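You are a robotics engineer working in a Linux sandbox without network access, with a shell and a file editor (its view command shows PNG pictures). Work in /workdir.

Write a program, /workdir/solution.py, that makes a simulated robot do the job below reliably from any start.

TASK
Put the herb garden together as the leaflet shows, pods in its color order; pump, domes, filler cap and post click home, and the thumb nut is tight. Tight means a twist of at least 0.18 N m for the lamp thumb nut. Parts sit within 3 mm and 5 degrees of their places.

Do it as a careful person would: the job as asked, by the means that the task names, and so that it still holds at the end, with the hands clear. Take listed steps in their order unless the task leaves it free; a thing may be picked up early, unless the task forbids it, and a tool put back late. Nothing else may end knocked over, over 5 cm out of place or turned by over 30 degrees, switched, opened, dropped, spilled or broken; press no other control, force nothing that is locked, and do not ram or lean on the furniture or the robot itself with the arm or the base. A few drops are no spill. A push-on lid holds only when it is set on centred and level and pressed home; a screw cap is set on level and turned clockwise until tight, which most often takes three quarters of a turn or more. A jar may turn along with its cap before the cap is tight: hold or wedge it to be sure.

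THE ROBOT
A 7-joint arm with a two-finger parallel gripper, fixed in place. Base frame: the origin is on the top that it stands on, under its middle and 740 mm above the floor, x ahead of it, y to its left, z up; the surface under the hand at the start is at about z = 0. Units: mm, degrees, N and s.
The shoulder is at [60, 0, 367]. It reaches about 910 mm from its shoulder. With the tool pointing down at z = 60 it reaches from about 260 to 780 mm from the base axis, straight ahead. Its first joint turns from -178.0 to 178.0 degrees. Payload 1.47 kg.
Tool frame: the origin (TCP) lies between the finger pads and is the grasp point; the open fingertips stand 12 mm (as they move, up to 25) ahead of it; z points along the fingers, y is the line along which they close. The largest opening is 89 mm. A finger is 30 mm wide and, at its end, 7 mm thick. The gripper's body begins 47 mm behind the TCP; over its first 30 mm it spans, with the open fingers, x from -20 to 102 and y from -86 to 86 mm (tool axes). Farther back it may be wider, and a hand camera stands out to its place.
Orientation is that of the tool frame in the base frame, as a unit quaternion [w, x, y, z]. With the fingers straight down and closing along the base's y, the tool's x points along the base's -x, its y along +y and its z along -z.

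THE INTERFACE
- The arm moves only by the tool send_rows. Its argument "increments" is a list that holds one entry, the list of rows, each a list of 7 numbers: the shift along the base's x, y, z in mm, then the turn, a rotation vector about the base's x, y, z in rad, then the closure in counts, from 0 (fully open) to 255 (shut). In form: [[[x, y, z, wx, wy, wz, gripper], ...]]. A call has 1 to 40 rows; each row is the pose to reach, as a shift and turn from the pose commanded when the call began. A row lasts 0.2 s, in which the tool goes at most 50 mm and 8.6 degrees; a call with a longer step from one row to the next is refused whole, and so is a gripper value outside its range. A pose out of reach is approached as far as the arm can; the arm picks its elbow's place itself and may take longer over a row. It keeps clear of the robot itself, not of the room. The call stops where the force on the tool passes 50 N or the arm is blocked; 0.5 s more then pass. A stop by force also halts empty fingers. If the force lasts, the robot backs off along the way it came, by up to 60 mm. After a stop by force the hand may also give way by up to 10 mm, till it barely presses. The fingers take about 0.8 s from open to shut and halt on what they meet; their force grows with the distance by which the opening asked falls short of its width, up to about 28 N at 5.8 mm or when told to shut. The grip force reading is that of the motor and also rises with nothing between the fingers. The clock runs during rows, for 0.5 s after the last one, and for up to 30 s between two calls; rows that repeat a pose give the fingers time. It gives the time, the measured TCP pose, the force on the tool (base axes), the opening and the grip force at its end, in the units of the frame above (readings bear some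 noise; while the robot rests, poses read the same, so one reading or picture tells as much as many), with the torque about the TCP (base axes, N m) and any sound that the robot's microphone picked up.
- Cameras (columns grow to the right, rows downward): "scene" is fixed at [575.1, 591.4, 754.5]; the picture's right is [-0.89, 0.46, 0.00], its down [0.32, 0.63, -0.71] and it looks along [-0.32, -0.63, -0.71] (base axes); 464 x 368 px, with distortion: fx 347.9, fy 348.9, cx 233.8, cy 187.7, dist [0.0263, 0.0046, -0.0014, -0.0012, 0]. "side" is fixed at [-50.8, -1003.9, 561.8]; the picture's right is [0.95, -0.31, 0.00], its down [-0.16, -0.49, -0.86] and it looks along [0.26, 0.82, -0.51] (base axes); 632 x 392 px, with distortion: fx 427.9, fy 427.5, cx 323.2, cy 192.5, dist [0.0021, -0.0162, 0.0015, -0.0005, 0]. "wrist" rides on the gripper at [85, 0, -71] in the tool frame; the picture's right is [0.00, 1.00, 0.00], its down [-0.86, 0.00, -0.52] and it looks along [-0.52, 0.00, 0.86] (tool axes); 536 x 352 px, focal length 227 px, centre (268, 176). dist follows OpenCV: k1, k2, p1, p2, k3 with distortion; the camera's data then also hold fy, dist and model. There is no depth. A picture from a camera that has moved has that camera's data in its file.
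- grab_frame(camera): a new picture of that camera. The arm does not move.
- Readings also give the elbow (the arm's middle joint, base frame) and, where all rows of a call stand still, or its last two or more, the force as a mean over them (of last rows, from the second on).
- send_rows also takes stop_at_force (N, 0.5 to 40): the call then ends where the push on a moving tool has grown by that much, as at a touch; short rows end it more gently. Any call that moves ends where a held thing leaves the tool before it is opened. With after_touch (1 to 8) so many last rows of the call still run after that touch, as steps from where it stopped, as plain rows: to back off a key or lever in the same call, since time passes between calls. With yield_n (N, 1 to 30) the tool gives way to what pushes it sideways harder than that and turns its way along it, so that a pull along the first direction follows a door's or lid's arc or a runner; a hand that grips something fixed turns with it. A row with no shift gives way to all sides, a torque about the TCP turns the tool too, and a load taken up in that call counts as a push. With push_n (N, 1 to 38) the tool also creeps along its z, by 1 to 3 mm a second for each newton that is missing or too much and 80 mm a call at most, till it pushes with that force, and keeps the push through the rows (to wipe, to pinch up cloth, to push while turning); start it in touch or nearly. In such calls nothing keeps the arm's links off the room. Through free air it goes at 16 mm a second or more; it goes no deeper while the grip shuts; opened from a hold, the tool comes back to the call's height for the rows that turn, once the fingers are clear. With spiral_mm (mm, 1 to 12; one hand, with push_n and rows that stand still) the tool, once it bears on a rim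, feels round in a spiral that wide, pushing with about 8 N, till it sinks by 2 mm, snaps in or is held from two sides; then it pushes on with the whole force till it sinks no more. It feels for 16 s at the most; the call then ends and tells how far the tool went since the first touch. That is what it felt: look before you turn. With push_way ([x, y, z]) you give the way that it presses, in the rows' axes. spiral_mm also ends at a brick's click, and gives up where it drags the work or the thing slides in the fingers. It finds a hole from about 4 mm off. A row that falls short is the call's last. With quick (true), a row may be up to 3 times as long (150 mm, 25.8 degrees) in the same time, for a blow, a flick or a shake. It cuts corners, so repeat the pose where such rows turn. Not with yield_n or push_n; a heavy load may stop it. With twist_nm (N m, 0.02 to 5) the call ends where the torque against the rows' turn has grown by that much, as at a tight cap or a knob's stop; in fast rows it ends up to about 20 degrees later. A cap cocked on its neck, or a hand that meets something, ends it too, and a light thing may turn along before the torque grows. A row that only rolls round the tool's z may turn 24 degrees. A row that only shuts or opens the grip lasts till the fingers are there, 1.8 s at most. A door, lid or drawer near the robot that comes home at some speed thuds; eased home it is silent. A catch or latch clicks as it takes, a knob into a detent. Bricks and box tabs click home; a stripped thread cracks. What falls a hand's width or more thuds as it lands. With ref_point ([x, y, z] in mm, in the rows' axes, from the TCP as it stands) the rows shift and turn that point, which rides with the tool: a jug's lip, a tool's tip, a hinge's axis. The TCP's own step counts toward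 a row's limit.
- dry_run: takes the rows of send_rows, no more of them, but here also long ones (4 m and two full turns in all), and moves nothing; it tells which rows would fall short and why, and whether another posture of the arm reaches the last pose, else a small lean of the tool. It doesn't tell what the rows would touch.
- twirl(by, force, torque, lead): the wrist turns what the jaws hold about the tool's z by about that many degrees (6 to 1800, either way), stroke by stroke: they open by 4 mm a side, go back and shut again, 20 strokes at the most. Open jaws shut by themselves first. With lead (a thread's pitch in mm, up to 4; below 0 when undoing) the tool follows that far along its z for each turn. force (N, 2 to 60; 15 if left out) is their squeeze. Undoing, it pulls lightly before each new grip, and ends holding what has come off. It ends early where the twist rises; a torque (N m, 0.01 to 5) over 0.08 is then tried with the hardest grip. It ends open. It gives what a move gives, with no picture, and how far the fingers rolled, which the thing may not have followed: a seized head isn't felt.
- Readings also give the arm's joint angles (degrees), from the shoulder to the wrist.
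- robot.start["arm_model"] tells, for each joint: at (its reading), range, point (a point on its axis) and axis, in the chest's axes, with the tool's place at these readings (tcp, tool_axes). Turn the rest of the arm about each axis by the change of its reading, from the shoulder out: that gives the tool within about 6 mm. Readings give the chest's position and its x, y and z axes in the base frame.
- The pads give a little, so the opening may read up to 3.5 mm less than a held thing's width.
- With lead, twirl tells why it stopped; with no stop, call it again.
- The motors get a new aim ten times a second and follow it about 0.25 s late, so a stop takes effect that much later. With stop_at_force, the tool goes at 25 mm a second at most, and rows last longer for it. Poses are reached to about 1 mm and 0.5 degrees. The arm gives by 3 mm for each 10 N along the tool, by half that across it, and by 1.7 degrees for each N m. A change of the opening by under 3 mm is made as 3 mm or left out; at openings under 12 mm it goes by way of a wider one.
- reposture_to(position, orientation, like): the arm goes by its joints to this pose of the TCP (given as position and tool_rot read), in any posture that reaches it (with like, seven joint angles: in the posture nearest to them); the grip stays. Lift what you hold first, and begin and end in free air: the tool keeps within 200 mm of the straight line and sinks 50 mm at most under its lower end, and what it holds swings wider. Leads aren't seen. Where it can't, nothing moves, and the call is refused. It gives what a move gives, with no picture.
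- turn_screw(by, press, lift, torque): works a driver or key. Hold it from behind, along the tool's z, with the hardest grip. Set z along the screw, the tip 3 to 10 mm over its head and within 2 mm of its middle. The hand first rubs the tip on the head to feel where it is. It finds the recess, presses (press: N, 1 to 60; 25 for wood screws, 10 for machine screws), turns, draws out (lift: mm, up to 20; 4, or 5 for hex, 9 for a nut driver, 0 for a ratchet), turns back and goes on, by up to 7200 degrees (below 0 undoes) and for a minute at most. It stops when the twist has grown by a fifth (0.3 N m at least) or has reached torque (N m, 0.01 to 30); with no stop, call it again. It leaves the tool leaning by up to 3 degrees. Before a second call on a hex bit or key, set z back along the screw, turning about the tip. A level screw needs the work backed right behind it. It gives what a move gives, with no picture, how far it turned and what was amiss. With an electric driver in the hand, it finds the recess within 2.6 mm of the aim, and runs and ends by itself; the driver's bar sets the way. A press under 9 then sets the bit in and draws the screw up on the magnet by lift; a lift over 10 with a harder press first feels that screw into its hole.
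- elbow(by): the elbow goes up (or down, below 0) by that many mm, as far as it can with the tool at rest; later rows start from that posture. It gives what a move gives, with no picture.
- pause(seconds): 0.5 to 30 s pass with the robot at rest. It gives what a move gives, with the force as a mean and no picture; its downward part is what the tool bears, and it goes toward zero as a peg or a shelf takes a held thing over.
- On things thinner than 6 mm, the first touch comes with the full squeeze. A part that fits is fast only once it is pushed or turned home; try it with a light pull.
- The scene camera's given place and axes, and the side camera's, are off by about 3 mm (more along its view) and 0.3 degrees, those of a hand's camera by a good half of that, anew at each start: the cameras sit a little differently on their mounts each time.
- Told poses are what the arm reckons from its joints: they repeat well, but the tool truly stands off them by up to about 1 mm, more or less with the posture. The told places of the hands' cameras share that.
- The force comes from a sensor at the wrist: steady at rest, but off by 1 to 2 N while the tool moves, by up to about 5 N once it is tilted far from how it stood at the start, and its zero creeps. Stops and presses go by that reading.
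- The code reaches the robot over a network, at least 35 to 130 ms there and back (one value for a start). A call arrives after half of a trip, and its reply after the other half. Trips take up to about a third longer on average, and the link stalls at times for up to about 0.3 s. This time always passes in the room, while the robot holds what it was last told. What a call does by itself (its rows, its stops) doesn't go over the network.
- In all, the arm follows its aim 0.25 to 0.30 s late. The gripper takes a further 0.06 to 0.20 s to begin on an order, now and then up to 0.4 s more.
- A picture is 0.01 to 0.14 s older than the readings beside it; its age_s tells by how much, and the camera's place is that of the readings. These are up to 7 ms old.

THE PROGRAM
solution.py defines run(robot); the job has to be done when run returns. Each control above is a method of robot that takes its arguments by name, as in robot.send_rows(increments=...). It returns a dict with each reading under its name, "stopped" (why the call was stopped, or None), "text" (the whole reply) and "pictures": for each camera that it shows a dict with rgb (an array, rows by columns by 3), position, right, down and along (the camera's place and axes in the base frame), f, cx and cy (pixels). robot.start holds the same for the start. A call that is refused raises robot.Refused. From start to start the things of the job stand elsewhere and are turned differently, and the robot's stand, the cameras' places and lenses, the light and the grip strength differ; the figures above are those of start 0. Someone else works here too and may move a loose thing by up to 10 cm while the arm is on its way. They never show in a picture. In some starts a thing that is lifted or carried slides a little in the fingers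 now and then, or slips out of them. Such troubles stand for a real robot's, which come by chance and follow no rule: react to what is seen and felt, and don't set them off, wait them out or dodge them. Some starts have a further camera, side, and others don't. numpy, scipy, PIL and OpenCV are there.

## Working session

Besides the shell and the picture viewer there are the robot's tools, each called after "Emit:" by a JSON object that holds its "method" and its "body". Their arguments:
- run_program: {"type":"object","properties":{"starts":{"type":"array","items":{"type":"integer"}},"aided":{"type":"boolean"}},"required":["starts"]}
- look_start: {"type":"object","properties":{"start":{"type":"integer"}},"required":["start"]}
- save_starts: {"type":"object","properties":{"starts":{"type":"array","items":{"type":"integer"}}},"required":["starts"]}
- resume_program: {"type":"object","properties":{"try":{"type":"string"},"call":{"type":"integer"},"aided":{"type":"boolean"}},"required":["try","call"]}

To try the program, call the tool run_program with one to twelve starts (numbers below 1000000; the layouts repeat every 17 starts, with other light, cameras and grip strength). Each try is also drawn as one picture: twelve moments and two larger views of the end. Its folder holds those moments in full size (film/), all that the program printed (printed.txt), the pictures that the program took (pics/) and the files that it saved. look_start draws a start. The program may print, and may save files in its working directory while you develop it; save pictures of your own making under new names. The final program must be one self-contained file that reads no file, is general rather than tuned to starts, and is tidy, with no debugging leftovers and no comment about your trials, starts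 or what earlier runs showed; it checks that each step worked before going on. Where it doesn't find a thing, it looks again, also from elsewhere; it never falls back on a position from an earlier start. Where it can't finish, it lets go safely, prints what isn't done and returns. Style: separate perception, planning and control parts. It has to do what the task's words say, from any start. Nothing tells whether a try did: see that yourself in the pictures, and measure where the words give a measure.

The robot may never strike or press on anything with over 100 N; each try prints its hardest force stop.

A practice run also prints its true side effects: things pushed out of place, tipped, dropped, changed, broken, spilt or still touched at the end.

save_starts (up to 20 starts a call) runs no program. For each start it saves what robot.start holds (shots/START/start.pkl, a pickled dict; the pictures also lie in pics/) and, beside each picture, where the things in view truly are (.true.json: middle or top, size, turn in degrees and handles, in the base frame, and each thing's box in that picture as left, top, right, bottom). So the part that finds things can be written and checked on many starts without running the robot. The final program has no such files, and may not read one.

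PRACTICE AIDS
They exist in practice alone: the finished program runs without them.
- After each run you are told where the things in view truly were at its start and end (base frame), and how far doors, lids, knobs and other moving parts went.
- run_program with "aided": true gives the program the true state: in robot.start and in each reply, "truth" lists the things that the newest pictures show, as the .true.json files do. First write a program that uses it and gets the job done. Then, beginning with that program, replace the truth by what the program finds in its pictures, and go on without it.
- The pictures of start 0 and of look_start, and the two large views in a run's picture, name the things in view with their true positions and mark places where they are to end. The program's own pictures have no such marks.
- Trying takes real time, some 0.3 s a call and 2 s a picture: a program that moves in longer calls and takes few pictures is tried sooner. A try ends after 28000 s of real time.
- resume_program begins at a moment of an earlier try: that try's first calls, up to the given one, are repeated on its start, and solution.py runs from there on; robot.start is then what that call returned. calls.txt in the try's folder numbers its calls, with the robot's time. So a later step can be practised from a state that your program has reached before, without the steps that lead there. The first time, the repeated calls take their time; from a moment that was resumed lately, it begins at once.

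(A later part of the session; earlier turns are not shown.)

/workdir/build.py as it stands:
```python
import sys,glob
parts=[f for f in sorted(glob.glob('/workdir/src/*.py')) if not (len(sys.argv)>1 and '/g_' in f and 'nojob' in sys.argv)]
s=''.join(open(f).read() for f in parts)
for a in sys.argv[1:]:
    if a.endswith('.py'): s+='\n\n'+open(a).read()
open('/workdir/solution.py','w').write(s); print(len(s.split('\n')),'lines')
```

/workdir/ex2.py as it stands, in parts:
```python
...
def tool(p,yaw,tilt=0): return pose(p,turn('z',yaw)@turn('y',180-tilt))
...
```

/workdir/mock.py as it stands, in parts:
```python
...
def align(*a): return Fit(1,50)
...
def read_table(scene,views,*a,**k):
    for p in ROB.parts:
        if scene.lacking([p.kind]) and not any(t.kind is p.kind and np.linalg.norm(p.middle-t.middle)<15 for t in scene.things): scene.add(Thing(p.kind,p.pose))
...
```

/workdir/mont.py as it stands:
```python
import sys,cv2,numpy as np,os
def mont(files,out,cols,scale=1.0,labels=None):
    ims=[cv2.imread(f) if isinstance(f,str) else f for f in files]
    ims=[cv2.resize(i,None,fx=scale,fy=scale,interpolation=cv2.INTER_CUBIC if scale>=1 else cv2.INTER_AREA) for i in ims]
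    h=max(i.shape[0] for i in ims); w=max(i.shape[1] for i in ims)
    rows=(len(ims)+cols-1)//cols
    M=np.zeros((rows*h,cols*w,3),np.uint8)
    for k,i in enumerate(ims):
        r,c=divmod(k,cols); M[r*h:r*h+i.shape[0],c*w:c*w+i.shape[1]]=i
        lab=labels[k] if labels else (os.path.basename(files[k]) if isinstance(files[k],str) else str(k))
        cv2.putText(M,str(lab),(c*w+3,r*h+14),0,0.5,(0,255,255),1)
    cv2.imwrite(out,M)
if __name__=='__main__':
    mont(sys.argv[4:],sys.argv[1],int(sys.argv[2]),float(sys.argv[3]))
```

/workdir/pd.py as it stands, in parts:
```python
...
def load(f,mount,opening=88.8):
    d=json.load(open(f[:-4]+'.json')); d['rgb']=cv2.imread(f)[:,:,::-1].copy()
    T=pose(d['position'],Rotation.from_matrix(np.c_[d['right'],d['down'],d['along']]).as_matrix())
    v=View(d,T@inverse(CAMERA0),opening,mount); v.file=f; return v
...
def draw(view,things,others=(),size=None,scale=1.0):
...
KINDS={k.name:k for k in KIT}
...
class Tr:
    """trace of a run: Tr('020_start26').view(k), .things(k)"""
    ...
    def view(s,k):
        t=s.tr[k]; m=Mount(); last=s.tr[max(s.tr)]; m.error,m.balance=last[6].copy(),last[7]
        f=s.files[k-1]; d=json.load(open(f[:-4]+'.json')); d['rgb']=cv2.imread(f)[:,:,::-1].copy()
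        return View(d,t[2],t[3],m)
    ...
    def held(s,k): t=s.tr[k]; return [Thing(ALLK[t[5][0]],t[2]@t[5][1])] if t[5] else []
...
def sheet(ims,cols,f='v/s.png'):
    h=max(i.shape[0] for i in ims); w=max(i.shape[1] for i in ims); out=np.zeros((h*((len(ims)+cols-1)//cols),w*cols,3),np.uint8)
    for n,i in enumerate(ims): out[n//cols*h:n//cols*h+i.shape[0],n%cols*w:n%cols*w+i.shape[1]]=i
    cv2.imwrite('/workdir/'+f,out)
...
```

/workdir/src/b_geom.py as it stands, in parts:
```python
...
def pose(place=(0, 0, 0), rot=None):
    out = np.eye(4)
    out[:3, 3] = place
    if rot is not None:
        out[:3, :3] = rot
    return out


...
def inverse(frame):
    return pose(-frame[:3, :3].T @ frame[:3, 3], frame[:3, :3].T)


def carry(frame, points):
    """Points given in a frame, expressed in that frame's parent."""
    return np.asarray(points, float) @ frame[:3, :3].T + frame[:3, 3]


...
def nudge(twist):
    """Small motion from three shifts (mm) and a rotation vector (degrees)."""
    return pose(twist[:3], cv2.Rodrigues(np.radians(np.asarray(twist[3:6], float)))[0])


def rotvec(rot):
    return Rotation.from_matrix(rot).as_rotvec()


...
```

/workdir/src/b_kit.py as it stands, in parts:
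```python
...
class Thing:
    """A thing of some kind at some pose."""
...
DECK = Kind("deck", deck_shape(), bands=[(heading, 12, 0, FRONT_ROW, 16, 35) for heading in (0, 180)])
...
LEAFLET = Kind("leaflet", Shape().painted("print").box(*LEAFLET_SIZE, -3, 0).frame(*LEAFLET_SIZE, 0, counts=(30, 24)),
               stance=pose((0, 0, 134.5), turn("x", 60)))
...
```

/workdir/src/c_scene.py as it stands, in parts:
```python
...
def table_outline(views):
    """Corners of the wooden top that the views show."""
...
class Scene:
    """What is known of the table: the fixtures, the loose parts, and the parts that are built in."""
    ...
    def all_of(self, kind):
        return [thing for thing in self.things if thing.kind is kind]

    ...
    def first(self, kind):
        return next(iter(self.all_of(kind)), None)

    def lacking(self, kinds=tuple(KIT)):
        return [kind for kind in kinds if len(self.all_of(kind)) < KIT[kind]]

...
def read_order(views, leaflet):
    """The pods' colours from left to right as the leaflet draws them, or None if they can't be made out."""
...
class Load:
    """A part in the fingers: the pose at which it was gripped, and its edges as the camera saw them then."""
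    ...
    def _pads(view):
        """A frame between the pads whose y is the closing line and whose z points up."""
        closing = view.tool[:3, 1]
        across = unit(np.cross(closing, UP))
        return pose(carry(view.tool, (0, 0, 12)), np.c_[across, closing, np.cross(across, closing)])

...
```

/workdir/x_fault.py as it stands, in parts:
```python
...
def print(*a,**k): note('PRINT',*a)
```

```bash
cd /workdir && cat a.log | tail -2; cat > sv.py <<'E'
exec(open('/workdir/pd.py').read())
for run in sys.argv[1:]:
    T=Tr(run); t0=time.time(); n=[l for l in open(T.d+'/log.txt') if 'survey' in l and 'pics' in l][0]; k=int(n.split('survey')[1].split()[0])
    views=[T.view(i) for i in range(1,k+1)]; sc=Scene(table_outline(views[:9])); read_table(sc,views)
    _,old=pickle.load(open(T.d+'/scene.pkl','rb'))
    worst=max((min((np.linalg.norm(carry(p,KINDS[n].middle)-t.middle) for t in sc.all_of(KINDS[n])),default=999),n) for n,p in old)
    print(run,k,'lack',[k.name for k in sc.lacking()],worst,read_order(views,sc.first(LEAFLET)),'%.0fs'%(time.time()-t0),flush=True)
E
(timeout 500 python3 sv.py 030_start44 030_start45 030_start46 030_start47 > a.log 2>&1 &); timeout 500 python3 sv.py 030_start48 030_start49 030_start50 030_start51; sleep 15; cat a.log
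```

```text
6 40 deck:1.5/12 press-dome:0.6/12
7 46 pump:1.6/0 deck:2.6/22 bask:1.5/12 press-dome:0.6/12 lamp:2.6/12
030_start48 14 lack [] (np.float64(0.35010333032625374), 'leaflet') ('green', 'purple', 'yellow', 'red') 33s
030_start49 14 lack [] (np.float64(1.8020070046650443), 'leaflet') ('green', 'purple', 'yellow', 'red') 31s
030_start50 14 lack [] (np.float64(2.420615012520489), 'leaflet') ('green', 'purple', 'yellow', 'red') 32s
030_start51 14 lack [] (np.float64(0.28959618278889965), 'leaflet') ('green', 'purple', 'yellow', 'red') 33s
030_start44 13 lack [] (np.float64(1.7113488574886317), 'leaflet') ('green', 'purple', 'yellow', 'red') 32s
030_start45 14 lack [] (np.float64(2.272076238189297), 'leaflet') ('green', 'purple', 'yellow', 'red') 32s
030_start46 14 lack [] (np.float64(4.599643394187668), 'leaflet') ('green', 'purple', 'yellow', 'red') 34s
030_start47 17 lack [] (np.float64(0.3319750937813276), 'lamp') ('green', 'purple', 'yellow', 'red') 39s
```

```bash
cd /workdir && timeout 400 python3 mock.py 5 && python3 build.py x_debug.py
```

```text
The herb garden is put together.
2821 lines
```

Emit:
{"method": "run_program", "body": {"starts": [52,53,54,55,56,57,58,59,60,61,62,63], "aided": true}}

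```text
start 52: the program ran to its end; ended at 273 s after 154 calls; force stops 0; side effects: none; picture: runs/034_start52/film.png
truly, at the start (base frame, mm): herb garden tank middle [413.0, -7.0, 44.0], turned -44.0 degrees; planting deck middle [256.0, 214.0, 18.0], turned 50.0 degrees; grow basket middle [494.0, -366.0, 29.0], turned -99.0 degrees; basil seed pod middle [853.0, -187.0, 32.0], turned 165.0 degrees; grow basket middle [282.0, -138.0, 29.0], turned -11.0 degrees; chive seed pod middle [422.0, -195.0, 32.0], turned 116.0 degrees; grow basket middle [605.0, -245.0, 29.0], turned -54.0 degrees; dill seed pod middle [805.0, -253.0, 32.0], turned -149.0 degrees; grow basket middle [750.0, -435.0, 29.0], turned 48.0 degrees; thyme seed pod middle [779.0, 4.0, 32.0], turned -132.0 degrees; water gauge middle [721.0, -157.0, 57.0], turned -50.0 degrees; grow lamp middle [535.0, 97.0, 12.0], turned -45.0 degrees; water pump middle [641.0, -388.0, 20.0], turned 134.0 degrees; grow dome middle [103.0, 401.0, 19.0], turned 59.0 degrees; grow dome middle [93.0, 258.0, 19.0], turned 173.0 degrees; grow dome middle [153.0, 320.0, 19.0], turned -41.0 degrees
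truly, at the end (base frame, mm): herb garden tank middle [433.0, 11.0, 44.0], turned -45.0 degrees; planting deck middle [451.0, 30.0, 104.0], turned -44.0 degrees; grow basket middle [494.0, -366.0, 29.0], turned -99.0 degrees; basil seed pod middle [853.0, -187.0, 32.0], turned 165.0 degrees; grow basket middle [282.0, -138.0, 29.0], turned -11.0 degrees; chive seed pod middle [422.0, -195.0, 32.0], turned 116.0 degrees; grow basket middle [605.0, -245.0, 29.0], turned -54.0 degrees; dill seed pod middle [805.0, -253.0, 32.0], turned -149.0 degrees; grow basket middle [750.0, -435.0, 29.0], turned 48.0 degrees; thyme seed pod middle [779.0, 4.0, 32.0], turned -132.0 degrees; water gauge middle [721.0, -157.0, 57.0], turned -50.0 degrees; grow lamp middle [535.0, 97.0, 12.0], turned -45.0 degrees; water pump middle [418.0, -4.0, 31.0], turned 136.0 degrees; grow dome middle [103.0, 401.0, 19.0], turned 59.0 degrees; grow dome middle [93.0, 258.0, 19.0], turned 173.0 degrees; grow dome middle [153.0, 320.0, 19.0], turned -41.0 degrees
deck: the deck does not go into the tank
deck: the garden is not where it was
deck: there is no room to set the part down
deck: the garden is not where it was
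deck: the garden is not where it was
deck: there is no room to set the part down
deck: the garden is not where it was
deck: the garden is not where it was
deck: there is no room to set the part down
deck: the garden is not where it was
deck: the garden is not where it was
deck: there is no room to set the part down
standing down: there is no room to set the part down
standing down: there is no room to set the part down
standing down: there is no room to set the part down
Not done: deck, basket 1, basket 2, basket 3, basket 4, green pod, purple pod, yellow pod, red pod, dome 1, dome 2, dome 3, dome 4, gauge, filler cap, post, lamp, thumb nut.

start 53: the program ran to its end; ended at 1367 s after 666 calls; force stops 0; side effects: none; picture: runs/034_start53/film.png
truly, at the start (base frame, mm): herb garden tank middle [281.0, -306.0, 44.0], turned -82.0 degrees; planting deck middle [311.0, -39.0, 18.0], turned -7.0 degrees; grow basket middle [202.0, -528.0, 29.0], turned -91.0 degrees; basil seed pod middle [180.0, -681.0, 32.0], turned 87.0 degrees; grow basket middle [-2.0, -498.0, 29.0], turned -29.0 degrees; chive seed pod middle [103.0, -359.0, 32.0], turned 18.0 degrees; grow basket middle [113.0, -608.0, 29.0], turned 131.0 degrees; dill seed pod middle [444.0, -657.0, 32.0], turned 105.0 degrees; grow basket middle [215.0, -608.0, 29.0], turned 4.0 degrees; thyme seed pod middle [500.0, -628.0, 32.0], turned -170.0 degrees; water gauge middle [424.0, -583.0, 57.0], turned -97.0 degrees; grow lamp middle [446.0, -310.0, 12.0], turned -90.0 degrees; water pump middle [254.0, -782.0, 20.0], turned 100.0 degrees; grow dome middle [346.0, 228.0, 19.0], turned 1.0 degrees; grow dome middle [222.0, 102.0, 19.0], turned -114.0 degrees; grow dome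 middle [349.0, 119.0, 19.0], turned -117.0 degrees
truly, at the end (base frame, mm): herb garden tank middle [282.0, -306.0, 44.0], turned -82.0 degrees; planting deck middle [266.0, -308.0, 97.0], turned -82.0 degrees; grow basket middle [282.0, -269.0, 79.0], turned 35.0 degrees; basil seed pod middle [273.0, -201.0, 86.0], turned 111.0 degrees; grow basket middle [273.0, -200.0, 79.0], turned -128.0 degrees; chive seed pod middle [282.0, -269.0, 86.0], turned -24.0 degrees; grow basket middle [293.0, -342.0, 79.0], turned -71.0 degrees; dill seed pod middle [292.0, -342.0, 86.0], turned -157.0 degrees; grow basket middle [302.0, -413.0, 79.0], turned -78.0 degrees; thyme seed pod middle [302.0, -413.0, 86.0], turned -178.0 degrees; water gauge middle [216.0, -205.0, 81.0], turned -31.0 degrees; grow lamp middle [313.0, -301.0, 232.0], turned -83.0 degrees; water pump middle [261.0, -308.0, 31.0], turned 98.0 degrees; grow dome middle [282.0, -269.0, 114.0], turned -82.0 degrees; grow dome middle [302.0, -413.0, 114.0], turned 144.0 degrees; grow dome middle [293.0, -342.0, 114.0], turned 173.0 degrees
pump: the part is not where it was
The herb garden is put together.

start 54: the program ran to its end; ended at 1328 s after 616 calls; force stops 0; side effects: none; picture: runs/034_start54/film.png
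truly, at the start (base frame, mm): herb garden tank middle [332.0, 56.0, 44.0], turned -37.0 degrees; planting deck middle [188.0, 275.0, 18.0], turned 45.0 degrees; grow basket middle [581.0, -232.0, 29.0], turned 34.0 degrees; basil seed pod middle [698.0, -325.0, 32.0], turned -178.0 degrees; grow basket middle [696.0, 4.0, 29.0], turned 169.0 degrees; chive seed pod middle [402.0, -298.0, 32.0], turned 78.0 degrees; grow basket middle [261.0, -330.0, 29.0], turned 53.0 degrees; dill seed pod middle [467.0, -267.0, 32.0], turned 151.0 degrees; grow basket middle [753.0, -158.0, 29.0], turned 14.0 degrees; thyme seed pod middle [801.0, -13.0, 32.0], turned 168.0 degrees; water gauge middle [644.0, -64.0, 57.0], turned -42.0 degrees; grow lamp middle [464.0, 167.0, 12.0], turned -45.0 degrees; water pump middle [552.0, -450.0, 20.0], turned -135.0 degrees; grow dome middle [115.0, 505.0, 19.0], turned 85.0 degrees; grow dome middle [65.0, 378.0, 19.0], turned 180.0 degrees; grow dome middle [342.0, 517.0, 19.0], turned 130.0 degrees
truly, at the end (base frame, mm): herb garden tank middle [331.0, 55.0, 44.0], turned -37.0 degrees; planting deck middle [321.0, 43.0, 97.0], turned -37.0 degrees; grow basket middle [306.0, 81.0, 79.0], turned 178.0 degrees; basil seed pod middle [247.0, 125.0, 86.0], turned 26.0 degrees; grow basket middle [364.0, 39.0, 79.0], turned 58.0 degrees; chive seed pod middle [305.0, 80.0, 86.0], turned -47.0 degrees; grow basket middle [247.0, 125.0, 79.0], turned 153.0 degrees; dill seed pod middle [363.0, 38.0, 86.0], turned -156.0 degrees; grow basket middle [422.0, -4.0, 79.0], turned 172.0 degrees; thyme seed pod middle [422.0, -5.0, 86.0], turned 56.0 degrees; water gauge middle [215.0, 79.0, 81.0], turned 54.0 degrees; grow lamp middle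 [350.0, 81.0, 232.0], turned -38.0 degrees; water pump middle [318.0, 39.0, 31.0], turned -37.0 degrees; grow dome middle [364.0, 39.0, 114.0], turned -149.0 degrees; grow dome middle [306.0, 81.0, 114.0], turned 8.0 degrees; grow dome middle [247.0, 125.0, 114.0], turned 97.0 degrees
The herb garden is put together.

start 55: the simulator could not run this start; take another

start 56: the program ran to its end; ended at 1343 s after 639 calls; force stops 0; side effects: none; picture: runs/034_start56/film.png
truly, at the start (base frame, mm): herb garden tank middle [390.0, -10.0, 44.0], turned -53.0 degrees; planting deck middle [247.0, 198.0, 18.0], turned 45.0 degrees; grow basket middle [577.0, -480.0, 29.0], turned -89.0 degrees; basil seed pod middle [688.0, -387.0, 32.0], turned -153.0 degrees; grow basket middle [544.0, -322.0, 29.0], turned 144.0 degrees; chive seed pod middle [848.0, -75.0, 32.0], turned 7.0 degrees; grow basket middle [481.0, -377.0, 29.0], turned 79.0 degrees; dill seed pod middle [579.0, -238.0, 32.0], turned 128.0 degrees; grow basket middle [825.0, -186.0, 29.0], turned 96.0 degrees; thyme seed pod middle [387.0, -247.0, 32.0], turned 11.0 degrees; water gauge middle [727.0, -146.0, 57.0], turned -59.0 degrees; grow lamp middle [536.0, 89.0, 12.0], turned -45.0 degrees; water pump middle [284.0, -172.0, 20.0], turned 100.0 degrees; grow dome middle [80.0, 248.0, 19.0], turned -67.0 degrees; grow dome middle [86.0, 367.0, 19.0], turned 81.0 degrees; grow dome middle [169.0, 306.0, 19.0], turned -56.0 degrees
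truly, at the end (base frame, mm): herb garden tank middle [389.0, -9.0, 44.0], turned -53.0 degrees; planting deck middle [376.0, -19.0, 97.0], turned -53.0 degrees; grow basket middle [417.0, -34.0, 79.0], turned 172.0 degrees; basil seed pod middle [329.0, 82.0, 86.0], turned -10.0 degrees; grow basket middle [372.0, 24.0, 79.0], turned 38.0 degrees; chive seed pod middle [373.0, 25.0, 86.0], turned 168.0 degrees; grow basket middle [330.0, 81.0, 79.0], turned 173.0 degrees; dill seed pod middle [417.0, -34.0, 86.0], turned 56.0 degrees; grow basket middle [458.0, -91.0, 79.0], turned 175.0 degrees; thyme seed pod middle [459.0, -90.0, 86.0], turned -43.0 degrees; water gauge middle [284.0, 48.0, 81.0], turned 81.0 degrees; grow lamp middle [414.0, 10.0, 232.0], turned -54.0 degrees; water pump middle [373.0, -22.0, 31.0], turned -53.0 degrees; grow dome middle [458.0, -91.0, 114.0], turned 176.0 degrees; grow dome middle [330.0, 81.0, 114.0], turned -50.0 degrees; grow dome middle [417.0, -34.0, 114.0], turned -93.0 degrees
The herb garden is put together.

start 57: the program ran to its end; ended at 1284 s after 632 calls; force stops 0; side effects: none; picture: runs/034_start57/film.png
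truly, at the start (base frame, mm): herb garden tank middle [263.0, -174.0, 44.0], turned -92.0 degrees; planting deck middle [316.0, 77.0, 18.0], turned 2.0 degrees; grow basket middle [99.0, -266.0, 29.0], turned -121.0 degrees; basil seed pod middle [238.0, -588.0, 32.0], turned -40.0 degrees; grow basket middle [176.0, -498.0, 29.0], turned -116.0 degrees; chive seed pod middle [87.0, -353.0, 32.0], turned 95.0 degrees; grow basket middle [5.0, -627.0, 29.0], turned -113.0 degrees; dill seed pod middle [121.0, -585.0, 32.0], turned -60.0 degrees; grow basket middle [425.0, -586.0, 29.0], turned 104.0 degrees; thyme seed pod middle [237.0, -688.0, 32.0], turned 86.0 degrees; water gauge middle [410.0, -476.0, 57.0], turned -99.0 degrees; grow lamp middle [433.0, -182.0, 12.0], turned -88.0 degrees; water pump middle [174.0, -407.0, 20.0], turned 171.0 degrees; grow dome middle [174.0, 204.0, 19.0], turned -78.0 degrees; grow dome middle [349.0, 248.0, 19.0], turned 77.0 degrees; grow dome middle [527.0, 105.0, 19.0], turned 46.0 degrees
truly, at the end (base frame, mm): herb garden tank middle [263.0, -173.0, 44.0], turned -92.0 degrees; planting deck middle [246.0, -172.0, 97.0], turned -92.0 degrees; grow basket middle [269.0, -136.0, 79.0], turned -95.0 degrees; basil seed pod middle [272.0, -65.0, 86.0], turned -8.0 degrees; grow basket middle [272.0, -65.0, 79.0], turned -43.0 degrees; chive seed pod middle [269.0, -135.0, 86.0], turned 151.0 degrees; grow basket middle [266.0, -209.0, 79.0], turned 109.0 degrees; dill seed pod middle [266.0, -210.0, 86.0], turned 132.0 degrees; grow basket middle [266.0, -281.0, 79.0], turned 133.0 degrees; thyme seed pod middle [267.0, -281.0, 86.0], turned -35.0 degrees; water gauge middle [215.0, -62.0, 81.0], turned -29.0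 degrees; grow lamp middle [294.0, -173.0, 232.0], turned -93.0 degrees; water pump middle [242.0, -172.0, 31.0], turned -92.0 degrees; grow dome middle [266.0, -281.0, 114.0], turned -161.0 degrees; grow dome middle [272.0, -65.0, 114.0], turned 33.0 degrees; grow dome middle [269.0, -136.0, 114.0], turned 104.0 degrees
The herb garden is put together.

start 58: the simulator could not run this start; take another

start 59: the program ran to its end; ended at 1413 s after 674 calls; force stops 0; side effects: none; picture: runs/034_start59/film.png
truly, at the start (base frame, mm): herb garden tank middle [265.0, -230.0, 44.0], turned -96.0 degrees; planting deck middle [280.0, 41.0, 18.0], turned 0.0 degrees; grow basket middle [39.0, -564.0, 29.0], turned -96.0 degrees; basil seed pod middle [305.0, -720.0, 32.0], turned -167.0 degrees; grow basket middle [214.0, -597.0, 29.0], turned 121.0 degrees; chive seed pod middle [325.0, -470.0, 37.0], turned -90.0 degrees; grow basket middle [202.0, -481.0, 29.0], turned 11.0 degrees; dill seed pod middle [207.0, -784.0, 32.0], turned -170.0 degrees; grow basket middle [420.0, -722.0, 29.0], turned -141.0 degrees; thyme seed pod middle [430.0, -632.0, 32.0], turned -16.0 degrees; water gauge middle [406.0, -560.0, 57.0], turned -99.0 degrees; grow lamp middle [446.0, -260.0, 12.0], turned -90.0 degrees; water pump middle [121.0, -464.0, 20.0], turned -175.0 degrees; grow dome middle [431.0, 253.0, 19.0], turned -91.0 degrees; grow dome middle [500.0, 88.0, 19.0], turned 84.0 degrees; grow dome middle [494.0, 178.0, 19.0], turned 115.0 degrees
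truly, at the end (base frame, mm): herb garden tank middle [265.0, -229.0, 44.0], turned -96.0 degrees; planting deck middle [249.0, -228.0, 97.0], turned -96.0 degrees; grow basket middle [275.0, -195.0, 79.0], turned -72.0 degrees; basil seed pod middle [283.0, -122.0, 86.0], turned 22.0 degrees; grow basket middle [267.0, -265.0, 79.0], turned -169.0 degrees; chive seed pod middle [276.0, -194.0, 86.0], turned -21.0 degrees; grow basket middle [282.0, -122.0, 79.0], turned 166.0 degrees; dill seed pod middle [267.0, -264.0, 86.0], turned 124.0 degrees; grow basket middle [259.0, -338.0, 79.0], turned -37.0 degrees; thyme seed pod middle [258.0, -338.0, 86.0], turned 143.0 degrees; water gauge middle [227.0, -117.0, 81.0], turned 45.0 degrees; grow lamp middle [296.0, -233.0, 232.0], turned -97.0 degrees; water pump middle [244.0, -227.0, 31.0], turned -96.0 degrees; grow dome middle [275.0, -195.0, 114.0], turned -112.0 degrees; grow dome middle [282.0, -122.0, 114.0], turned 48.0 degrees; grow dome middle [267.0, -265.0, 114.0], turned -99.0 degrees
basket 1: the part has left the fingers
basket 1: the part has left the fingers
The herb garden is put together.

start 60: the simulator could not run this start; take another

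start 61: the program ran to its end; ended at 2023 s after 906 calls; force stops 0; side effects: none; picture: runs/034_start61/film.png
truly, at the start (base frame, mm): herb garden tank middle [183.0, -276.0, 44.0], turned 8.0 degrees; planting deck middle [302.0, 8.0, 18.0], turned 2.0 degrees; grow basket middle [191.0, -455.0, 29.0], turned 7.0 degrees; basil seed pod middle [251.0, -662.0, 32.0], turned 103.0 degrees; grow basket middle [544.0, -528.0, 29.0], turned 30.0 degrees; chive seed pod middle [192.0, -689.0, 32.0], turned 130.0 degrees; grow basket middle [187.0, -590.0, 29.0], turned 6.0 degrees; dill seed pod middle [381.0, -745.0, 32.0], turned -32.0 degrees; grow basket middle [-16.0, -572.0, 29.0], turned 151.0 degrees; thyme seed pod middle [255.0, -499.0, 32.0], turned 28.0 degrees; water gauge middle [412.0, -519.0, 57.0], turned -79.0 degrees; grow lamp middle [428.0, -259.0, 12.0], turned -94.0 degrees; water pump middle [101.0, -492.0, 20.0], turned 81.0 degrees; grow dome middle [232.0, 214.0, 19.0], turned -45.0 degrees; grow dome middle [195.0, -124.0, 19.0], turned 100.0 degrees; grow dome middle [322.0, 143.0, 19.0], turned 29.0 degrees
truly, at the end (base frame, mm): herb garden tank middle [182.0, -275.0, 44.0], turned 8.0 degrees; planting deck middle [184.0, -291.0, 97.0], turned 8.0 degrees; grow basket middle [75.0, -286.0, 79.0], turned 88.0 degrees; basil seed pod middle [75.0, -286.0, 86.0], turned -101.0 degrees; grow basket middle [288.0, -255.0, 79.0], turned -37.0 degrees; chive seed pod middle [144.0, -275.0, 86.0], turned 77.0 degrees; grow basket middle [218.0, -265.0, 79.0], turned 104.0 degrees; dill seed pod middle [217.0, -264.0, 86.0], turned -128.0 degrees; grow basket middle [145.0, -275.0, 79.0], turned -6.0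 degrees; thyme seed pod middle [289.0, -255.0, 86.0], turned 81.0 degrees; water gauge middle [82.0, -342.0, 81.0], turned -88.0 degrees; grow lamp middle [177.0, -244.0, 232.0], turned 7.0 degrees; water pump middle [186.0, -296.0, 31.0], turned -172.0 degrees; grow dome middle [218.0, -265.0, 114.0], turned -111.0 degrees; grow dome middle [288.0, -255.0, 114.0], turned 80.0 degrees; grow dome middle [145.0, -275.0, 114.0], turned 61.0 degrees
dome 2: the part stops 6 mm above its seat
dome 2: the part stops 10 mm above its seat
post: the part stops 35 mm above its seat
post: the part stops 34 mm above its seat
lamp: the arm fell short of its way (the arm was blocked (arm near the robot's body); the commanded pose is now the measured one)
lamp: the arm fell short of its way (the arm was blocked (arm near the robot's body); the commanded pose is now the measured one)
lamp: the part has left the fingers
The herb garden is put together.

start 62: the program ran to its end; ended at 1775 s after 809 calls; force stops 0; side effects: none; picture: runs/034_start62/film.png
truly, at the start (base frame, mm): herb garden tank middle [327.0, 64.0, 44.0], turned -46.0 degrees; planting deck middle [176.0, 256.0, 18.0], turned 46.0 degrees; grow basket middle [406.0, -166.0, 29.0], turned 99.0 degrees; basil seed pod middle [558.0, -258.0, 32.0], turned -74.0 degrees; grow basket middle [750.0, -330.0, 29.0], turned -139.0 degrees; chive seed pod middle [619.0, -357.0, 32.0], turned 105.0 degrees; grow basket middle [748.0, 53.0, 29.0], turned 110.0 degrees; dill seed pod middle [452.0, -233.0, 32.0], turned 65.0 degrees; grow basket middle [695.0, -265.0, 29.0], turned -72.0 degrees; thyme seed pod middle [592.0, 52.0, 32.0], turned -41.0 degrees; water gauge middle [670.0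, -65.0, 57.0], turned -43.0 degrees; grow lamp middle [463.0, 159.0, 12.0], turned -43.0 degrees; water pump middle [512.0, -209.0, 20.0], turned -40.0 degrees; grow dome middle [144.0, 380.0, 19.0], turned -47.0 degrees; grow dome middle [-66.0, 249.0, 19.0], turned -158.0 degrees; grow dome middle [303.0, 454.0, 19.0], turned 139.0 degrees
truly, at the end (base frame, mm): herb garden tank middle [336.0, 74.0, 44.0], turned -46.0 degrees; planting deck middle [325.0, 63.0, 97.0], turned -46.0 degrees; grow basket middle [266.0, 156.0, 79.0], turned 99.0 degrees; basil seed pod middle [266.0, 156.0, 86.0], turned -148.0 degrees; grow basket middle [417.0, 1.0, 79.0], turned 159.0 degrees; chive seed pod middle [317.0, 104.0, 86.0], turned 18.0 degrees; grow basket middle [366.0, 52.0, 79.0], turned -10.0 degrees; dill seed pod middle [367.0, 53.0, 86.0], turned 109.0 degrees; grow basket middle [316.0, 104.0, 79.0], turned -7.0 degrees; thyme seed pod middle [416.0, 1.0, 86.0], turned 61.0 degrees; water gauge middle [225.0, 116.0, 81.0], turned 76.0 degrees; grow lamp middle [359.0, 96.0, 232.0], turned -47.0 degrees; water pump middle [321.0, 59.0, 31.0], turned 134.0 degrees; grow dome middle [266.0, 156.0, 114.0], turned -124.0 degrees; grow dome middle [417.0, 1.0, 114.0], turned 95.0 degrees; grow dome middle [316.0, 104.0, 114.0], turned 1.0 degrees
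deck: the fingers met something on their way to the part
deck: the fingers met something on their way to the part
deck: the fingers met something on their way to the part
deck: the fingers met something on their way to the part
lamp: the fingers met something on their way to the part
The herb garden is put together.

start 63: the program ran to its end; ended at 2012 s after 903 calls; force stops 0; side effects: none; picture: runs/034_start63/film.png
truly, at the start (base frame, mm): herb garden tank middle [264.0, -197.0, 44.0], turned -81.0 degrees; planting deck middle [315.0, 65.0, 18.0], turned 0.0 degrees; grow basket middle [172.0, -507.0, 29.0], turned 177.0 degrees; basil seed pod middle [121.0, -253.0, 32.0], turned 21.0 degrees; grow basket middle [541.0, -539.0, 29.0], turned -27.0 degrees; chive seed pod middle [316.0, -691.0, 32.0], turned 52.0 degrees; grow basket middle [87.0, -502.0, 29.0], turned 60.0 degrees; dill seed pod middle [201.0, -602.0, 32.0], turned -1.0 degrees; grow basket middle [469.0, -627.0, 29.0], turned 95.0 degrees; thyme seed pod middle [230.0, -530.0, 32.0], turned 179.0 degrees; water gauge middle [398.0, -533.0, 57.0], turned -90.0 degrees; grow lamp middle [440.0, -182.0, 12.0], turned -87.0 degrees; water pump middle [208.0, -424.0, 20.0], turned 124.0 degrees; grow dome middle [470.0, 218.0, 19.0], turned 77.0 degrees; grow dome middle [234.0, 275.0, 19.0], turned -144.0 degrees; grow dome middle [396.0, 182.0, 19.0], turned -76.0 degrees
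truly, at the end (base frame, mm): herb garden tank middle [265.0, -197.0, 44.0], turned -81.0 degrees; planting deck middle [248.0, -199.0, 97.0], turned -81.0 degrees; grow basket middle [264.0, -160.0, 79.0], turned 82.0 degrees; basil seed pod middle [255.0, -90.0, 86.0], turned 77.0 degrees; grow basket middle [277.0, -232.0, 79.0], turned -168.0 degrees; chive seed pod middle [266.0, -160.0, 86.0], turned -51.0 degrees; grow basket middle [254.0, -90.0, 79.0], turned 114.0 degrees; dill seed pod middle [276.0, -231.0, 86.0], turned -37.0 degrees; grow basket middle [287.0, -302.0, 79.0], turned 180.0 degrees; thyme seed pod middle [287.0, -301.0, 86.0], turned 174.0 degrees; water gauge middle [197.0, -99.0, 81.0], turned 9.0 degrees; grow lamp middle [296.0, -191.0, 232.0], turned -82.0 degrees; water pump middle [244.0, -200.0, 31.0], turned -81.0 degrees; grow dome middle [254.0, -90.0, 114.0], turned 34.0 degrees; grow dome middle [277.0, -232.0, 114.0], turned 91.0 degrees; grow dome middle [264.0, -160.0, 114.0], turned 143.0 degrees
pump: the part has left the fingers
gauge: the part is not where it was
gauge: the part is not where it was
post: the part stops 35 mm above its seat
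post: the part stops 34 mm above its seat
The herb garden is put together.
```

```bash
cd /workdir; ls runs | grep 034; cut -c1-200 runs/034_start52/log.txt | head -70
```

```text
034_start52
034_start53
034_start54
034_start55
034_start56
034_start57
034_start58
034_start59
034_start60
034_start61
034_start62
034_start63
[   9    8]   swing off [ 7. -1. -7.  0. -1.  0.  1.]
[  66 1169] survey 17 pics lack [] ['green pod', 'purple pod', 'yellow pod', 'red pod'] mount [-0.16, 1.79, -1.78, 0.11, -0.01, -0.1]
[  66 1175] plan pump ('1.0 tilt 0 at', [642.0, -389.0], '', 'lean 0')
[  83 1190]   sight pic 18 pump m0.70 s0.68 n62 d [-0.5  0.9] -0.6
[  91 1198]   feel True off [-0.1  0.3 -1.1] z38.2 F[ 0. -0.  0.] w68.0 
[  95 1203]   grasp z39.5 F[ 0. -0.  0.] w52.1 
[ 105 1217]   slide [0. 0. 0.] [0. 0. 0.] s0.86 n30
[ 105 1217]   garden pic 20 True s0.56 n126 tank [0.2 0.4] -0.1 base [0.2 0.4]
[ 113 1227]   feel True off [-0.3  0.3  0.6] z62.1 F[ 0. -0. -1.] w52.1 
[ 122 1243]   feel False off [-0.1 -0.3  4.2] z51.7 F[-0. -0.  0.] w52.1 : the force on the
[ 129 1254]    reply snap None w 52.1 
[ 131 1257]   bear 22.0 k5.1 moved [-0.4  0.1 -1.1] [[-1,0,3],[-3,0,8],[-2,0,11],[-3,0,14],[-4,0,17],[-4,0,17],[0,0,0]]
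[ 134 1262] plan deck ('0.6 tilt 0 at', [257.0, 214.0], '', 'lean 0')
[ 143 1273]   sight pic 21 deck m0.90 s0.73 n142 d [-0.3  0.5] -0.0
[ 152 1279]   feel True off [ 0.1  0.6 -0.1] z43.3 F[ 0. -0.  0.] w27.9 
[ 155 1285]   grasp z43.3 F[-0. -0.  1.] w12.0 
[ 166 1303]   swing off [ 8. -0. -8.  0. -0. -0.  0.]
[ 166 1304]   slide [0. 0. 0.] [0. 0. 0.] s0.18 n97
[ 166 1304]   garden pic 23 True s0.62 n31 tank [-0.6 -0.6] 0.1 base [-0.6 -0.6]
[ 171 1311]   feel True off [ 0.1 -0.2  0.1] z135.9 F[-1. -1.  1.] w12.0 
[ 175 1318]   feel False off [-0.2 -0.3 15.9] z135.7 F[ 1. -1. -2.] w12.0 : the force on the
[ 181 1329]   feel True off [ 0.8 -0.5  1.3] z137.1 F[ 4. -5. -2.] w12.0 
[ 185 1337]   feel False off [ 0.   0.  16.1] z135.9 F[ 1. -1. -2.] w12.0 : the force on the
[ 191 1347]   feel False off [-1.4  0.9  2.1] z137.9 F[-1.  1. -2.] w12.0 : the force on the
[ 194 1352]   feel True off [0.2 0.6 0.6] z136.4 F[-0.  2. -0.] w12.0 
[ 197 1360]   feel False off [ 0.4  0.2 16. ] z135.8 F[-0.  3. -1.] w12.0 : the force on the
[ 203 1371]   feel True off [-0.9 -0.8  0.1] z135.9 F[-3. -1. -0.] w12.0 
[ 206 1379]   feel False off [-0.4 -0.4 16.3] z136.1 F[-4. -3. -1.] w12.0 : the force on the
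[ 208 1381] PRINT deck: the deck does not go into the tank
[ 209 1385]   slide [0. 0. 0.] [0. 0. 0.] s0.20 n99
[ 209 1385]   garden pic 24 False s0.06 n31 tank [0. 0.] 0.0 base [0. 0.]
[ 212 1391]   find_again tank False [0. 0. 0.]
[ 212 1391] PRINT deck: the garden is not where it was
[ 212 1391] PRINT deck: there is no room to set the part down
[ 215 1397]   slide [0. 0. 0.] [0. 0. 0.] s0.23 n99
[ 215 1397]   garden pic 26 False s0.12 n21 tank [0. 0.] 0.0 base [0. 0.]
[ 218 1403]   find_again tank False [0. 0. 0.]
[ 218 1403] PRINT deck: the garden is not where it was
[ 221 1408]   slide [0. 0. 0.] [0. 0. 0.] s0.20 n98
[ 221 1408]   garden pic 28 False s0.06 n31 tank [0. 0.] 0.0 base [0. 0.]
[ 224 1416]   find_again tank False [0. 0. 0.]
[ 224 1416] PRINT deck: the garden is not where it was
[ 224 1416] PRINT deck: there is no room to set the part down
[ 228 1423]   slide [0. 0. 0.] [0. 0. 0.] s0.24 n99
[ 228 1423]   garden pic 30 False s0.07 n21 tank [0. 0.] 0.0 base [0. 0.]
[ 231 1428]   find_again tank False [0. 0. 0.]
[ 231 1428] PRINT deck: the garden is not where it was
[ 234 1433]   slide [0. 0. 0.] [0. 0. 0.] s0.23 n99
[ 234 1433]   garden pic 32 False s0.07 n21 tank [0. 0.] 0.0 base [0. 0.]
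[ 237 1440]   find_again tank False [0. 0. 0.]
[ 237 1440] PRINT deck: the garden is not where it was
[ 237 1440] PRINT deck: there is no room to set the part down
[ 242 1448]   slide [0. 0. 0.] [0. 0. 0.] s0.23 n99
[ 242 1448]   garden pic 34 False s0.05 n21 tank [0. 0.] 0.0 base [0. 0.]
[ 245 1454]   find_again tank False [0. 0. 0.]
[ 245 1454] PRINT deck: the garden is not where it was
[ 249 1460]   slide [0. 0. 0.] [0. 0. 0.] s0.23 n99
[ 249 1460]   garden pic 36 False s0.07 n21 tank [0. 0.] 0.0 base [0. 0.]
[ 252 1466]   find_again tank False [0. 0. 0.]
[ 252 1466] PRINT deck: the garden is not where it was
[ 252 1466] PRINT deck: there is no room to set the part down
[ 252 1466] PRINT standing down: there is no room to set the part down
[ 252 1466] PRINT standing down: there is no room to set the part down
[ 252 1466] PRINT standing down: there is no room to set the part down
[ 269 1492]   feel False off [  1.1  -0.9 141.6] z141.6 F[ 1. -2. -1.] w12.0 : the force on the
[ 273 1497] PRINT Not done: deck, basket 1, basket 2, basket 3, basket 4, green pod, purple pod, yellow pod, red pod, dome 1, dome 2, dome 3, dome 4, gauge, filler cap, post, lamp, thumb nut.
```

```bash
cd /workdir && cat show.py raw.py; python3 show.py 034_start52 1.0 2 20 23 24 25; python3 - <<'E'
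exec(open('/workdir/pd.py').read())
T=Tr('034_start52')
for k in range(17,27):
    print(k,[(t['centre'],t['yaw']) for t in T.tr[k][8] or () if 'tank' in t['name']],np.round(T.tr[k][2][:3,3]))
E
```

```text
exec(open('/workdir/pd.py').read())
# show.py RUN scale cols k k k   (k<0: raw picture)
T=Tr(sys.argv[1]); sc=float(sys.argv[2]); ks=list(map(int,sys.argv[4:]))
def raw(k):
    im=cv2.resize(cv2.imread(T.files[k-1]),None,fx=sc,fy=sc,interpolation=cv2.INTER_CUBIC); cv2.putText(im,str(k),(5,20),0,0.7,(0,255,255)); return im
sheet([T.show(k,scale=sc) if k>0 else raw(-k) for k in ks],int(sys.argv[3]))
exec(open('/workdir/pd.py').read())
# raw.py scale cols run:k ...
ims=[]
for a in sys.argv[3:]:
    r,k=a.split(':'); T=Tr(r); im=(T.view(int(k)).rgb[:,:,::-1]*255).astype(np.uint8); im=cv2.resize(im,None,fx=float(sys.argv[1]),fy=float(sys.argv[1]),interpolation=cv2.INTER_CUBIC); cv2.putText(im,a,(5,15),0,0.5,(0,255,255)); ims.append(im)
sheet(ims,int(sys.argv[2]))
17 [([413.0, -7.0, 44.0], -44.0)] [470. 347. 293.]
18 [([413.0, -7.0, 44.0], -44.0)] [ 644. -389.  107.]
19 [([413.0, -7.0, 44.0], -44.0)] [ 642. -388.   40.]
20 [([413.0, -7.0, 44.0], -44.0)] [399. -22. 145.]
21 [([413.0, -7.0, 44.0], -44.0)] [284. 191. 108.]
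22 [([413.0, -7.0, 44.0], -44.0)] [284. 191.  43.]
23 [([413.0, -7.0, 44.0], -44.0)] [427.   7. 168.]
24 [([433.0, 11.0, 44.0], -45.0)] [427.   7. 168.]
25 [([433.0, 11.0, 44.0], -45.0)] [426.   6. 318.]
26 [([433.0, 11.0, 44.0], -45.0)] [427.   6. 168.]
```

View /workdir/v/s.png

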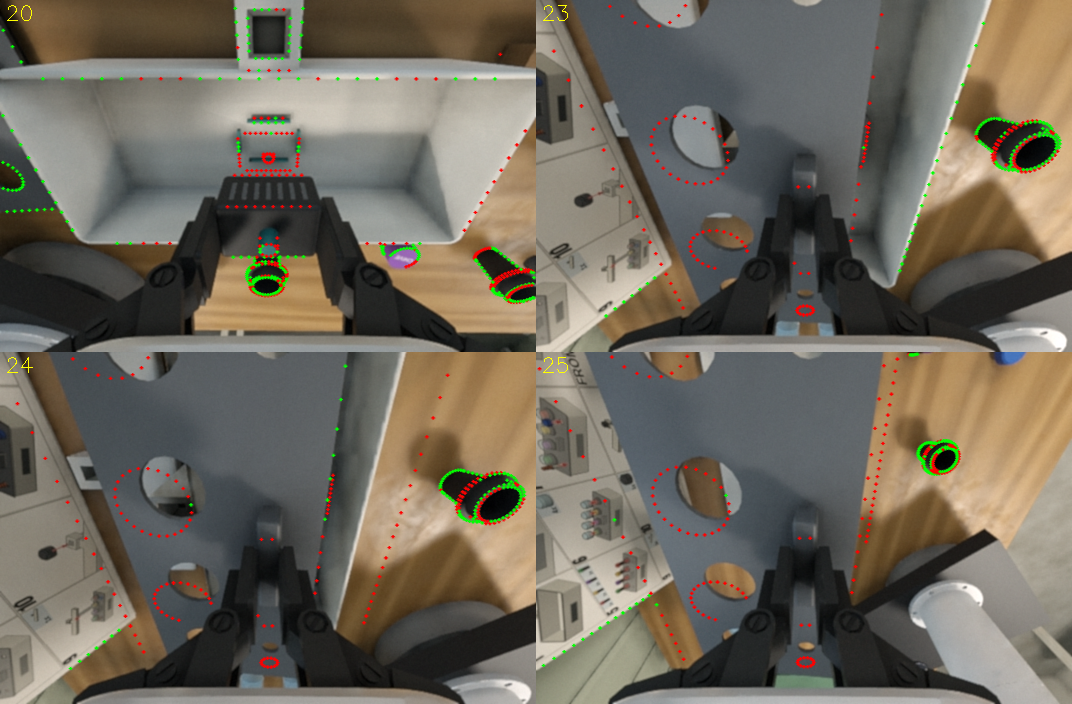

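```bash
cd /workdir && cat > t60.py <<'E'
exec(open('/workdir/pd.py').read())
T=Tr('034_start52'); ims=[]
for k in (22,23,24,25):
    v=T.view(k); h=(T.held(k) or [Thing(DECK,T.view(k).tool@T.tr[23][5][1])])[0]; p0=h.pose
    pads=Load._pads(v)
    best=None
    for dz in (0,-8,-16):
      for rx in (0,-6,6):
        t=Thing(DECK,pads@nudge((0,0,dz,rx,0,0))@inverse(pads)@p0); f=align([t],[v],[],pads,(6,0.5,8,5,5,1))
        if best is None or f.support>best[0].support: best=(f,t)
    f,t=best; d=inverse(pads)@t.pose@inverse(p0)@pads
    print(k,'%.2f'%f.support,f.count,d[:3,3],np.degrees(rotvec(d[:3,:3])),[(x['centre'],x.get('tilt'),x['yaw']) for x in T.tr[k][8] if 'deck' in x['name']],np.round(h.middle),np.round(t.middle))
    ims.append(draw(v,[t]))
sheet(ims,2)
E
python3 t60.py; grep -h slide runs/034*/log.txt | awk '{print}' | grep -v "\[0. 0. 0.\] \[0. 0. 0.\] s0.[5-9]" | cut -c1-110 | head -70
```

```text
22 0.74 101 [ 0.18  0.05 -0.01] [-0.14  0.02 -0.31] [([256.0, 213.0, 18.0], 0, 49.0)] [258. 214.  18.] [258. 214.  18.]
23 0.56 114 [ -0.69   0.41 -12.22] [ 2.76  0.38 -0.34] [([450.0, 32.0, 127.0], 2, -44.0)] [451.  32. 142.] [451.  31. 129.]
24 0.57 117 [ -0.54   0.67 -12.89] [ 4.91 -0.27 -0.56] [([449.0, 31.0, 125.0], 5, -44.0)] [452.  32. 142.] [451.  30. 126.]
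25 0.59 119 [  0.6    0.59 -14.13] [ 4.07 -0.35 -0.39] [([449.0, 31.0, 275.0], 5, -44.0)] [451.  31. 292.] [449.  30. 275.]
[ 166 1304]   slide [0. 0. 0.] [0. 0. 0.] s0.18 n97
[ 209 1385]   slide [0. 0. 0.] [0. 0. 0.] s0.20 n99
[ 215 1397]   slide [0. 0. 0.] [0. 0. 0.] s0.23 n99
[ 221 1408]   slide [0. 0. 0.] [0. 0. 0.] s0.20 n98
[ 228 1423]   slide [0. 0. 0.] [0. 0. 0.] s0.24 n99
[ 234 1433]   slide [0. 0. 0.] [0. 0. 0.] s0.23 n99
[ 242 1448]   slide [0. 0. 0.] [0. 0. 0.] s0.23 n99
[ 249 1460]   slide [0. 0. 0.] [0. 0. 0.] s0.23 n99
[ 162 1256]   slide [ 2.  -1.1 -6.6] [-0.6  0.1 -0. ] s0.70 n35
[ 203 1311]   slide [-0.1 -0.1 -0.2] [-0.3  0.6  0. ] s0.75 n39
[ 276 1412]   slide [ 0.7  0.6 -0.1] [-0.2  0.   0.3] s0.79 n96
[ 315 1468]   slide [ 0.4 -0.1  0.4] [-0.4 -0.   0. ] s0.75 n84
[ 354 1527]   slide [ 0.7 -0.5 -0. ] [ 0.1 -0.  -0. ] s0.83 n81
[ 395 1583]   slide [ 0.7 -0.1 -0.4] [-0.  -0.1 -0. ] s0.81 n83
[ 434 1636]   slide [-0.3 -0.   0.3] [-0.3  0.2  0. ] s0.69 n85
[ 560 1809]   slide [ 0.8 -0.4  0.1] [ 0.1 -0.2 -0.1] s0.88 n61
[ 653 1929]   slide [0.7 0.3 0.1] [-0.4  0.1 -0. ] s0.69 n62
[ 726 2069]   slide [ 0.9 -1.  -3.6] [-3.  -1.5  0. ] s0.71 n57
[ 791 2196]   slide [ 1.1 -2.  -3.8] [-3.4 -1.5 -0. ] s0.71 n61
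[ 866 2321]   slide [ 0.7  0.5 -0. ] [ 0.4 -0.4 -0. ] s0.69 n58
[ 933 2444]   slide [ 0.  -0.7 -0.5] [-0.3  0.1 -0. ] s0.88 n62
[ 975 2498]   slide [0.3 0.2 0.2] [ 0.1 -0.1  0. ] s0.89 n53
[1035 2589]   slide [ 0.1  0.4 -1.2] [ 0.5  0.  -0. ] s0.72 n66
[1131 2715]   slide [ 0.5 -0.5 -0.1] [ 0.2  0.1 -0. ] s0.72 n57
[1175 2756]   slide [ 0.8  0.  -0.1] [ 0.2 -0.2 -0. ] s0.75 n51
[ 182 1332]   slide [-0.6  0.3 -0.6] [ 0.4 -0.5 -0. ] s0.60 n79
[ 228 1392]   slide [0. 0. 0.] [0. 0. 0.] s0.43 n89
[ 279 1463]   slide [-0.3 -0.4  0.4] [ 0.3 -0.1 -0. ] s0.68 n83
[ 376 1599]   slide [0.1 0.5 0.2] [ 0.3 -0.4 -0. ] s0.80 n67
[ 469 1725]   slide [-0.3 -0.3  0.3] [0.1 0.3 0. ] s0.76 n65
[ 517 1789]   slide [-0.1 -0.6 -0.2] [-0.3 -0.   0. ] s0.78 n62
[ 653 2036]   slide [ 0.4 -0.4 -0.2] [-0.3 -1.1  0. ] s0.76 n56
[ 729 2182]   slide [-0.2 -0.2 -0.2] [-0.7 -0.2 -0. ] s0.75 n58
[ 886 2479]   slide [ 1.5  3.1 -0.2] [ 1.8 -1.3  0. ] s0.84 n70
[ 991 2608]   slide [ 0.5 -1.8  0. ] [-0.6 -0.2 -0. ] s0.72 n52
[1082 2765]   slide [-0.2 -0.9 -0.2] [-1.5  1.   0. ] s0.70 n24
[ 101 1169]   slide [-0.  -0.  -0.4] [-0.7  0.6 -0. ] s0.64 n42
[ 166 1257]   slide [-0.2  0.7  0.4] [ 0.   0.3 -0.1] s0.81 n101
[ 206 1311]   slide [ 0.5  0.2 -0.5] [ 0. -0.  0.] s0.61 n93
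[ 245 1371]   slide [-0.2  0.5  0.3] [-0.   0.1 -0. ] s0.75 n83
[ 284 1429]   slide [-0.5  0.7  0.7] [ 0.   0.1 -0. ] s0.76 n84
[ 369 1543]   slide [0.3 1.3 0.7] [ 1.3  0.7 -0. ] s0.82 n60
[ 419 1611]   slide [-1.4  0.9 -0.3] [ 0.3  0.2 -0.1] s0.86 n46
[ 462 1661]   slide [-0.5  0.2  0.4] [-0.   0.2  0. ] s0.83 n68
[ 596 1847]   slide [-0.   0.4  0.6] [-1.4 -0.9  0. ] s0.76 n54
[ 680 2053]   slide [0.5 0.2 0.5] [-1.3 -2.5  0. ] s0.75 n51
[ 832 2353]   slide [0.2 0.2 0.5] [-0.7 -1.3  0. ] s0.84 n57
[ 900 2476]   slide [ 1.6  1.7 -0.7] [ 0.8 -1.   0. ] s0.82 n72
[ 959 2546]   slide [-0.2  0.5  0.2] [-0.1  0.4  0. ] s0.76 n61
[1003 2604]   slide [ 0.8  0.7 -2.1] [ 0.9 -1.   0. ] s0.69 n58
[1080 2728]   slide [0.1 0.3 0.2] [-0.1 -0.   0. ] s0.79 n25
[  63 1183]   slide [-0.2  0.3  0.2] [ 0.1 -0.   0.1] s0.54 n42
[ 120 1259]   slide [0.2 0.3 0.6] [-0.  -0.1  0.1] s0.62 n110
[ 170 1335]   slide [ 0.8 -0.1 -0.9] [-0.2 -1.1  0. ] s0.64 n88
[ 218 1402]   slide [0. 0. 0.] [0. 0. 0.] s0.45 n94
[ 259 1463]   slide [ 0.  -0.8 -0.5] [-0.3  0.  -0. ] s0.65 n84
[ 391 1646]   slide [ 0.  -1.2  0. ] [-0.6 -0.3  0. ] s0.73 n67
[ 435 1703]   slide [-0.3 -0.8  0.4] [-0.3 -0.   0. ] s0.77 n65
[ 477 1761]   slide [-1.  -0.8  0.3] [0.  0.3 0. ] s0.79 n66
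[ 523 1824]   slide [ 0.3 -0.4 -0.3] [-0.  -0.4  0. ] s0.82 n52
[ 659 2084]   slide [-0.  -0.6 -0.2] [-0.6  0.5 -0. ] s0.75 n59
[ 750 2256]   slide [ 0.8 -1.2 -0.2] [-1.3 -0.6 -0. ] s0.76 n59
[ 828 2403]   slide [ 2.4 -0.8 -1.5] [-0.3 -1.3  0. ] s0.86 n71
[ 880 2490]   slide [-0.9 -0.9  0.4] [-0.3  0.5  0. ] s0.85 n53
[ 981 2630]   slide [-0.3 -0.   0.7] [ 0.6  0.7 -0. ] s0.72 n21
[1037 2708]   slide [-0.4 -0.1 -2. ] [ 0.2 -0.  -0. ] s0.70 n63
[ 115 1260]   slide [-0.9 -0.2 -0.8] [0.  0.4 0. ] s0.81 n101
[ 218 1400]   slide [ 0.2  0.6 -0.2] [ 0.1 -0.1 -0.1] s0.77 n40
[ 328 1538]   slide [-0.1 -0.3  0.1] [-0.1 -0.1 -0. ] s0.70 n77
[ 455 1705]   slide [-3.1 -1.5 -1.3] [-1.3  2.2  0. ] s0.83 n81
```

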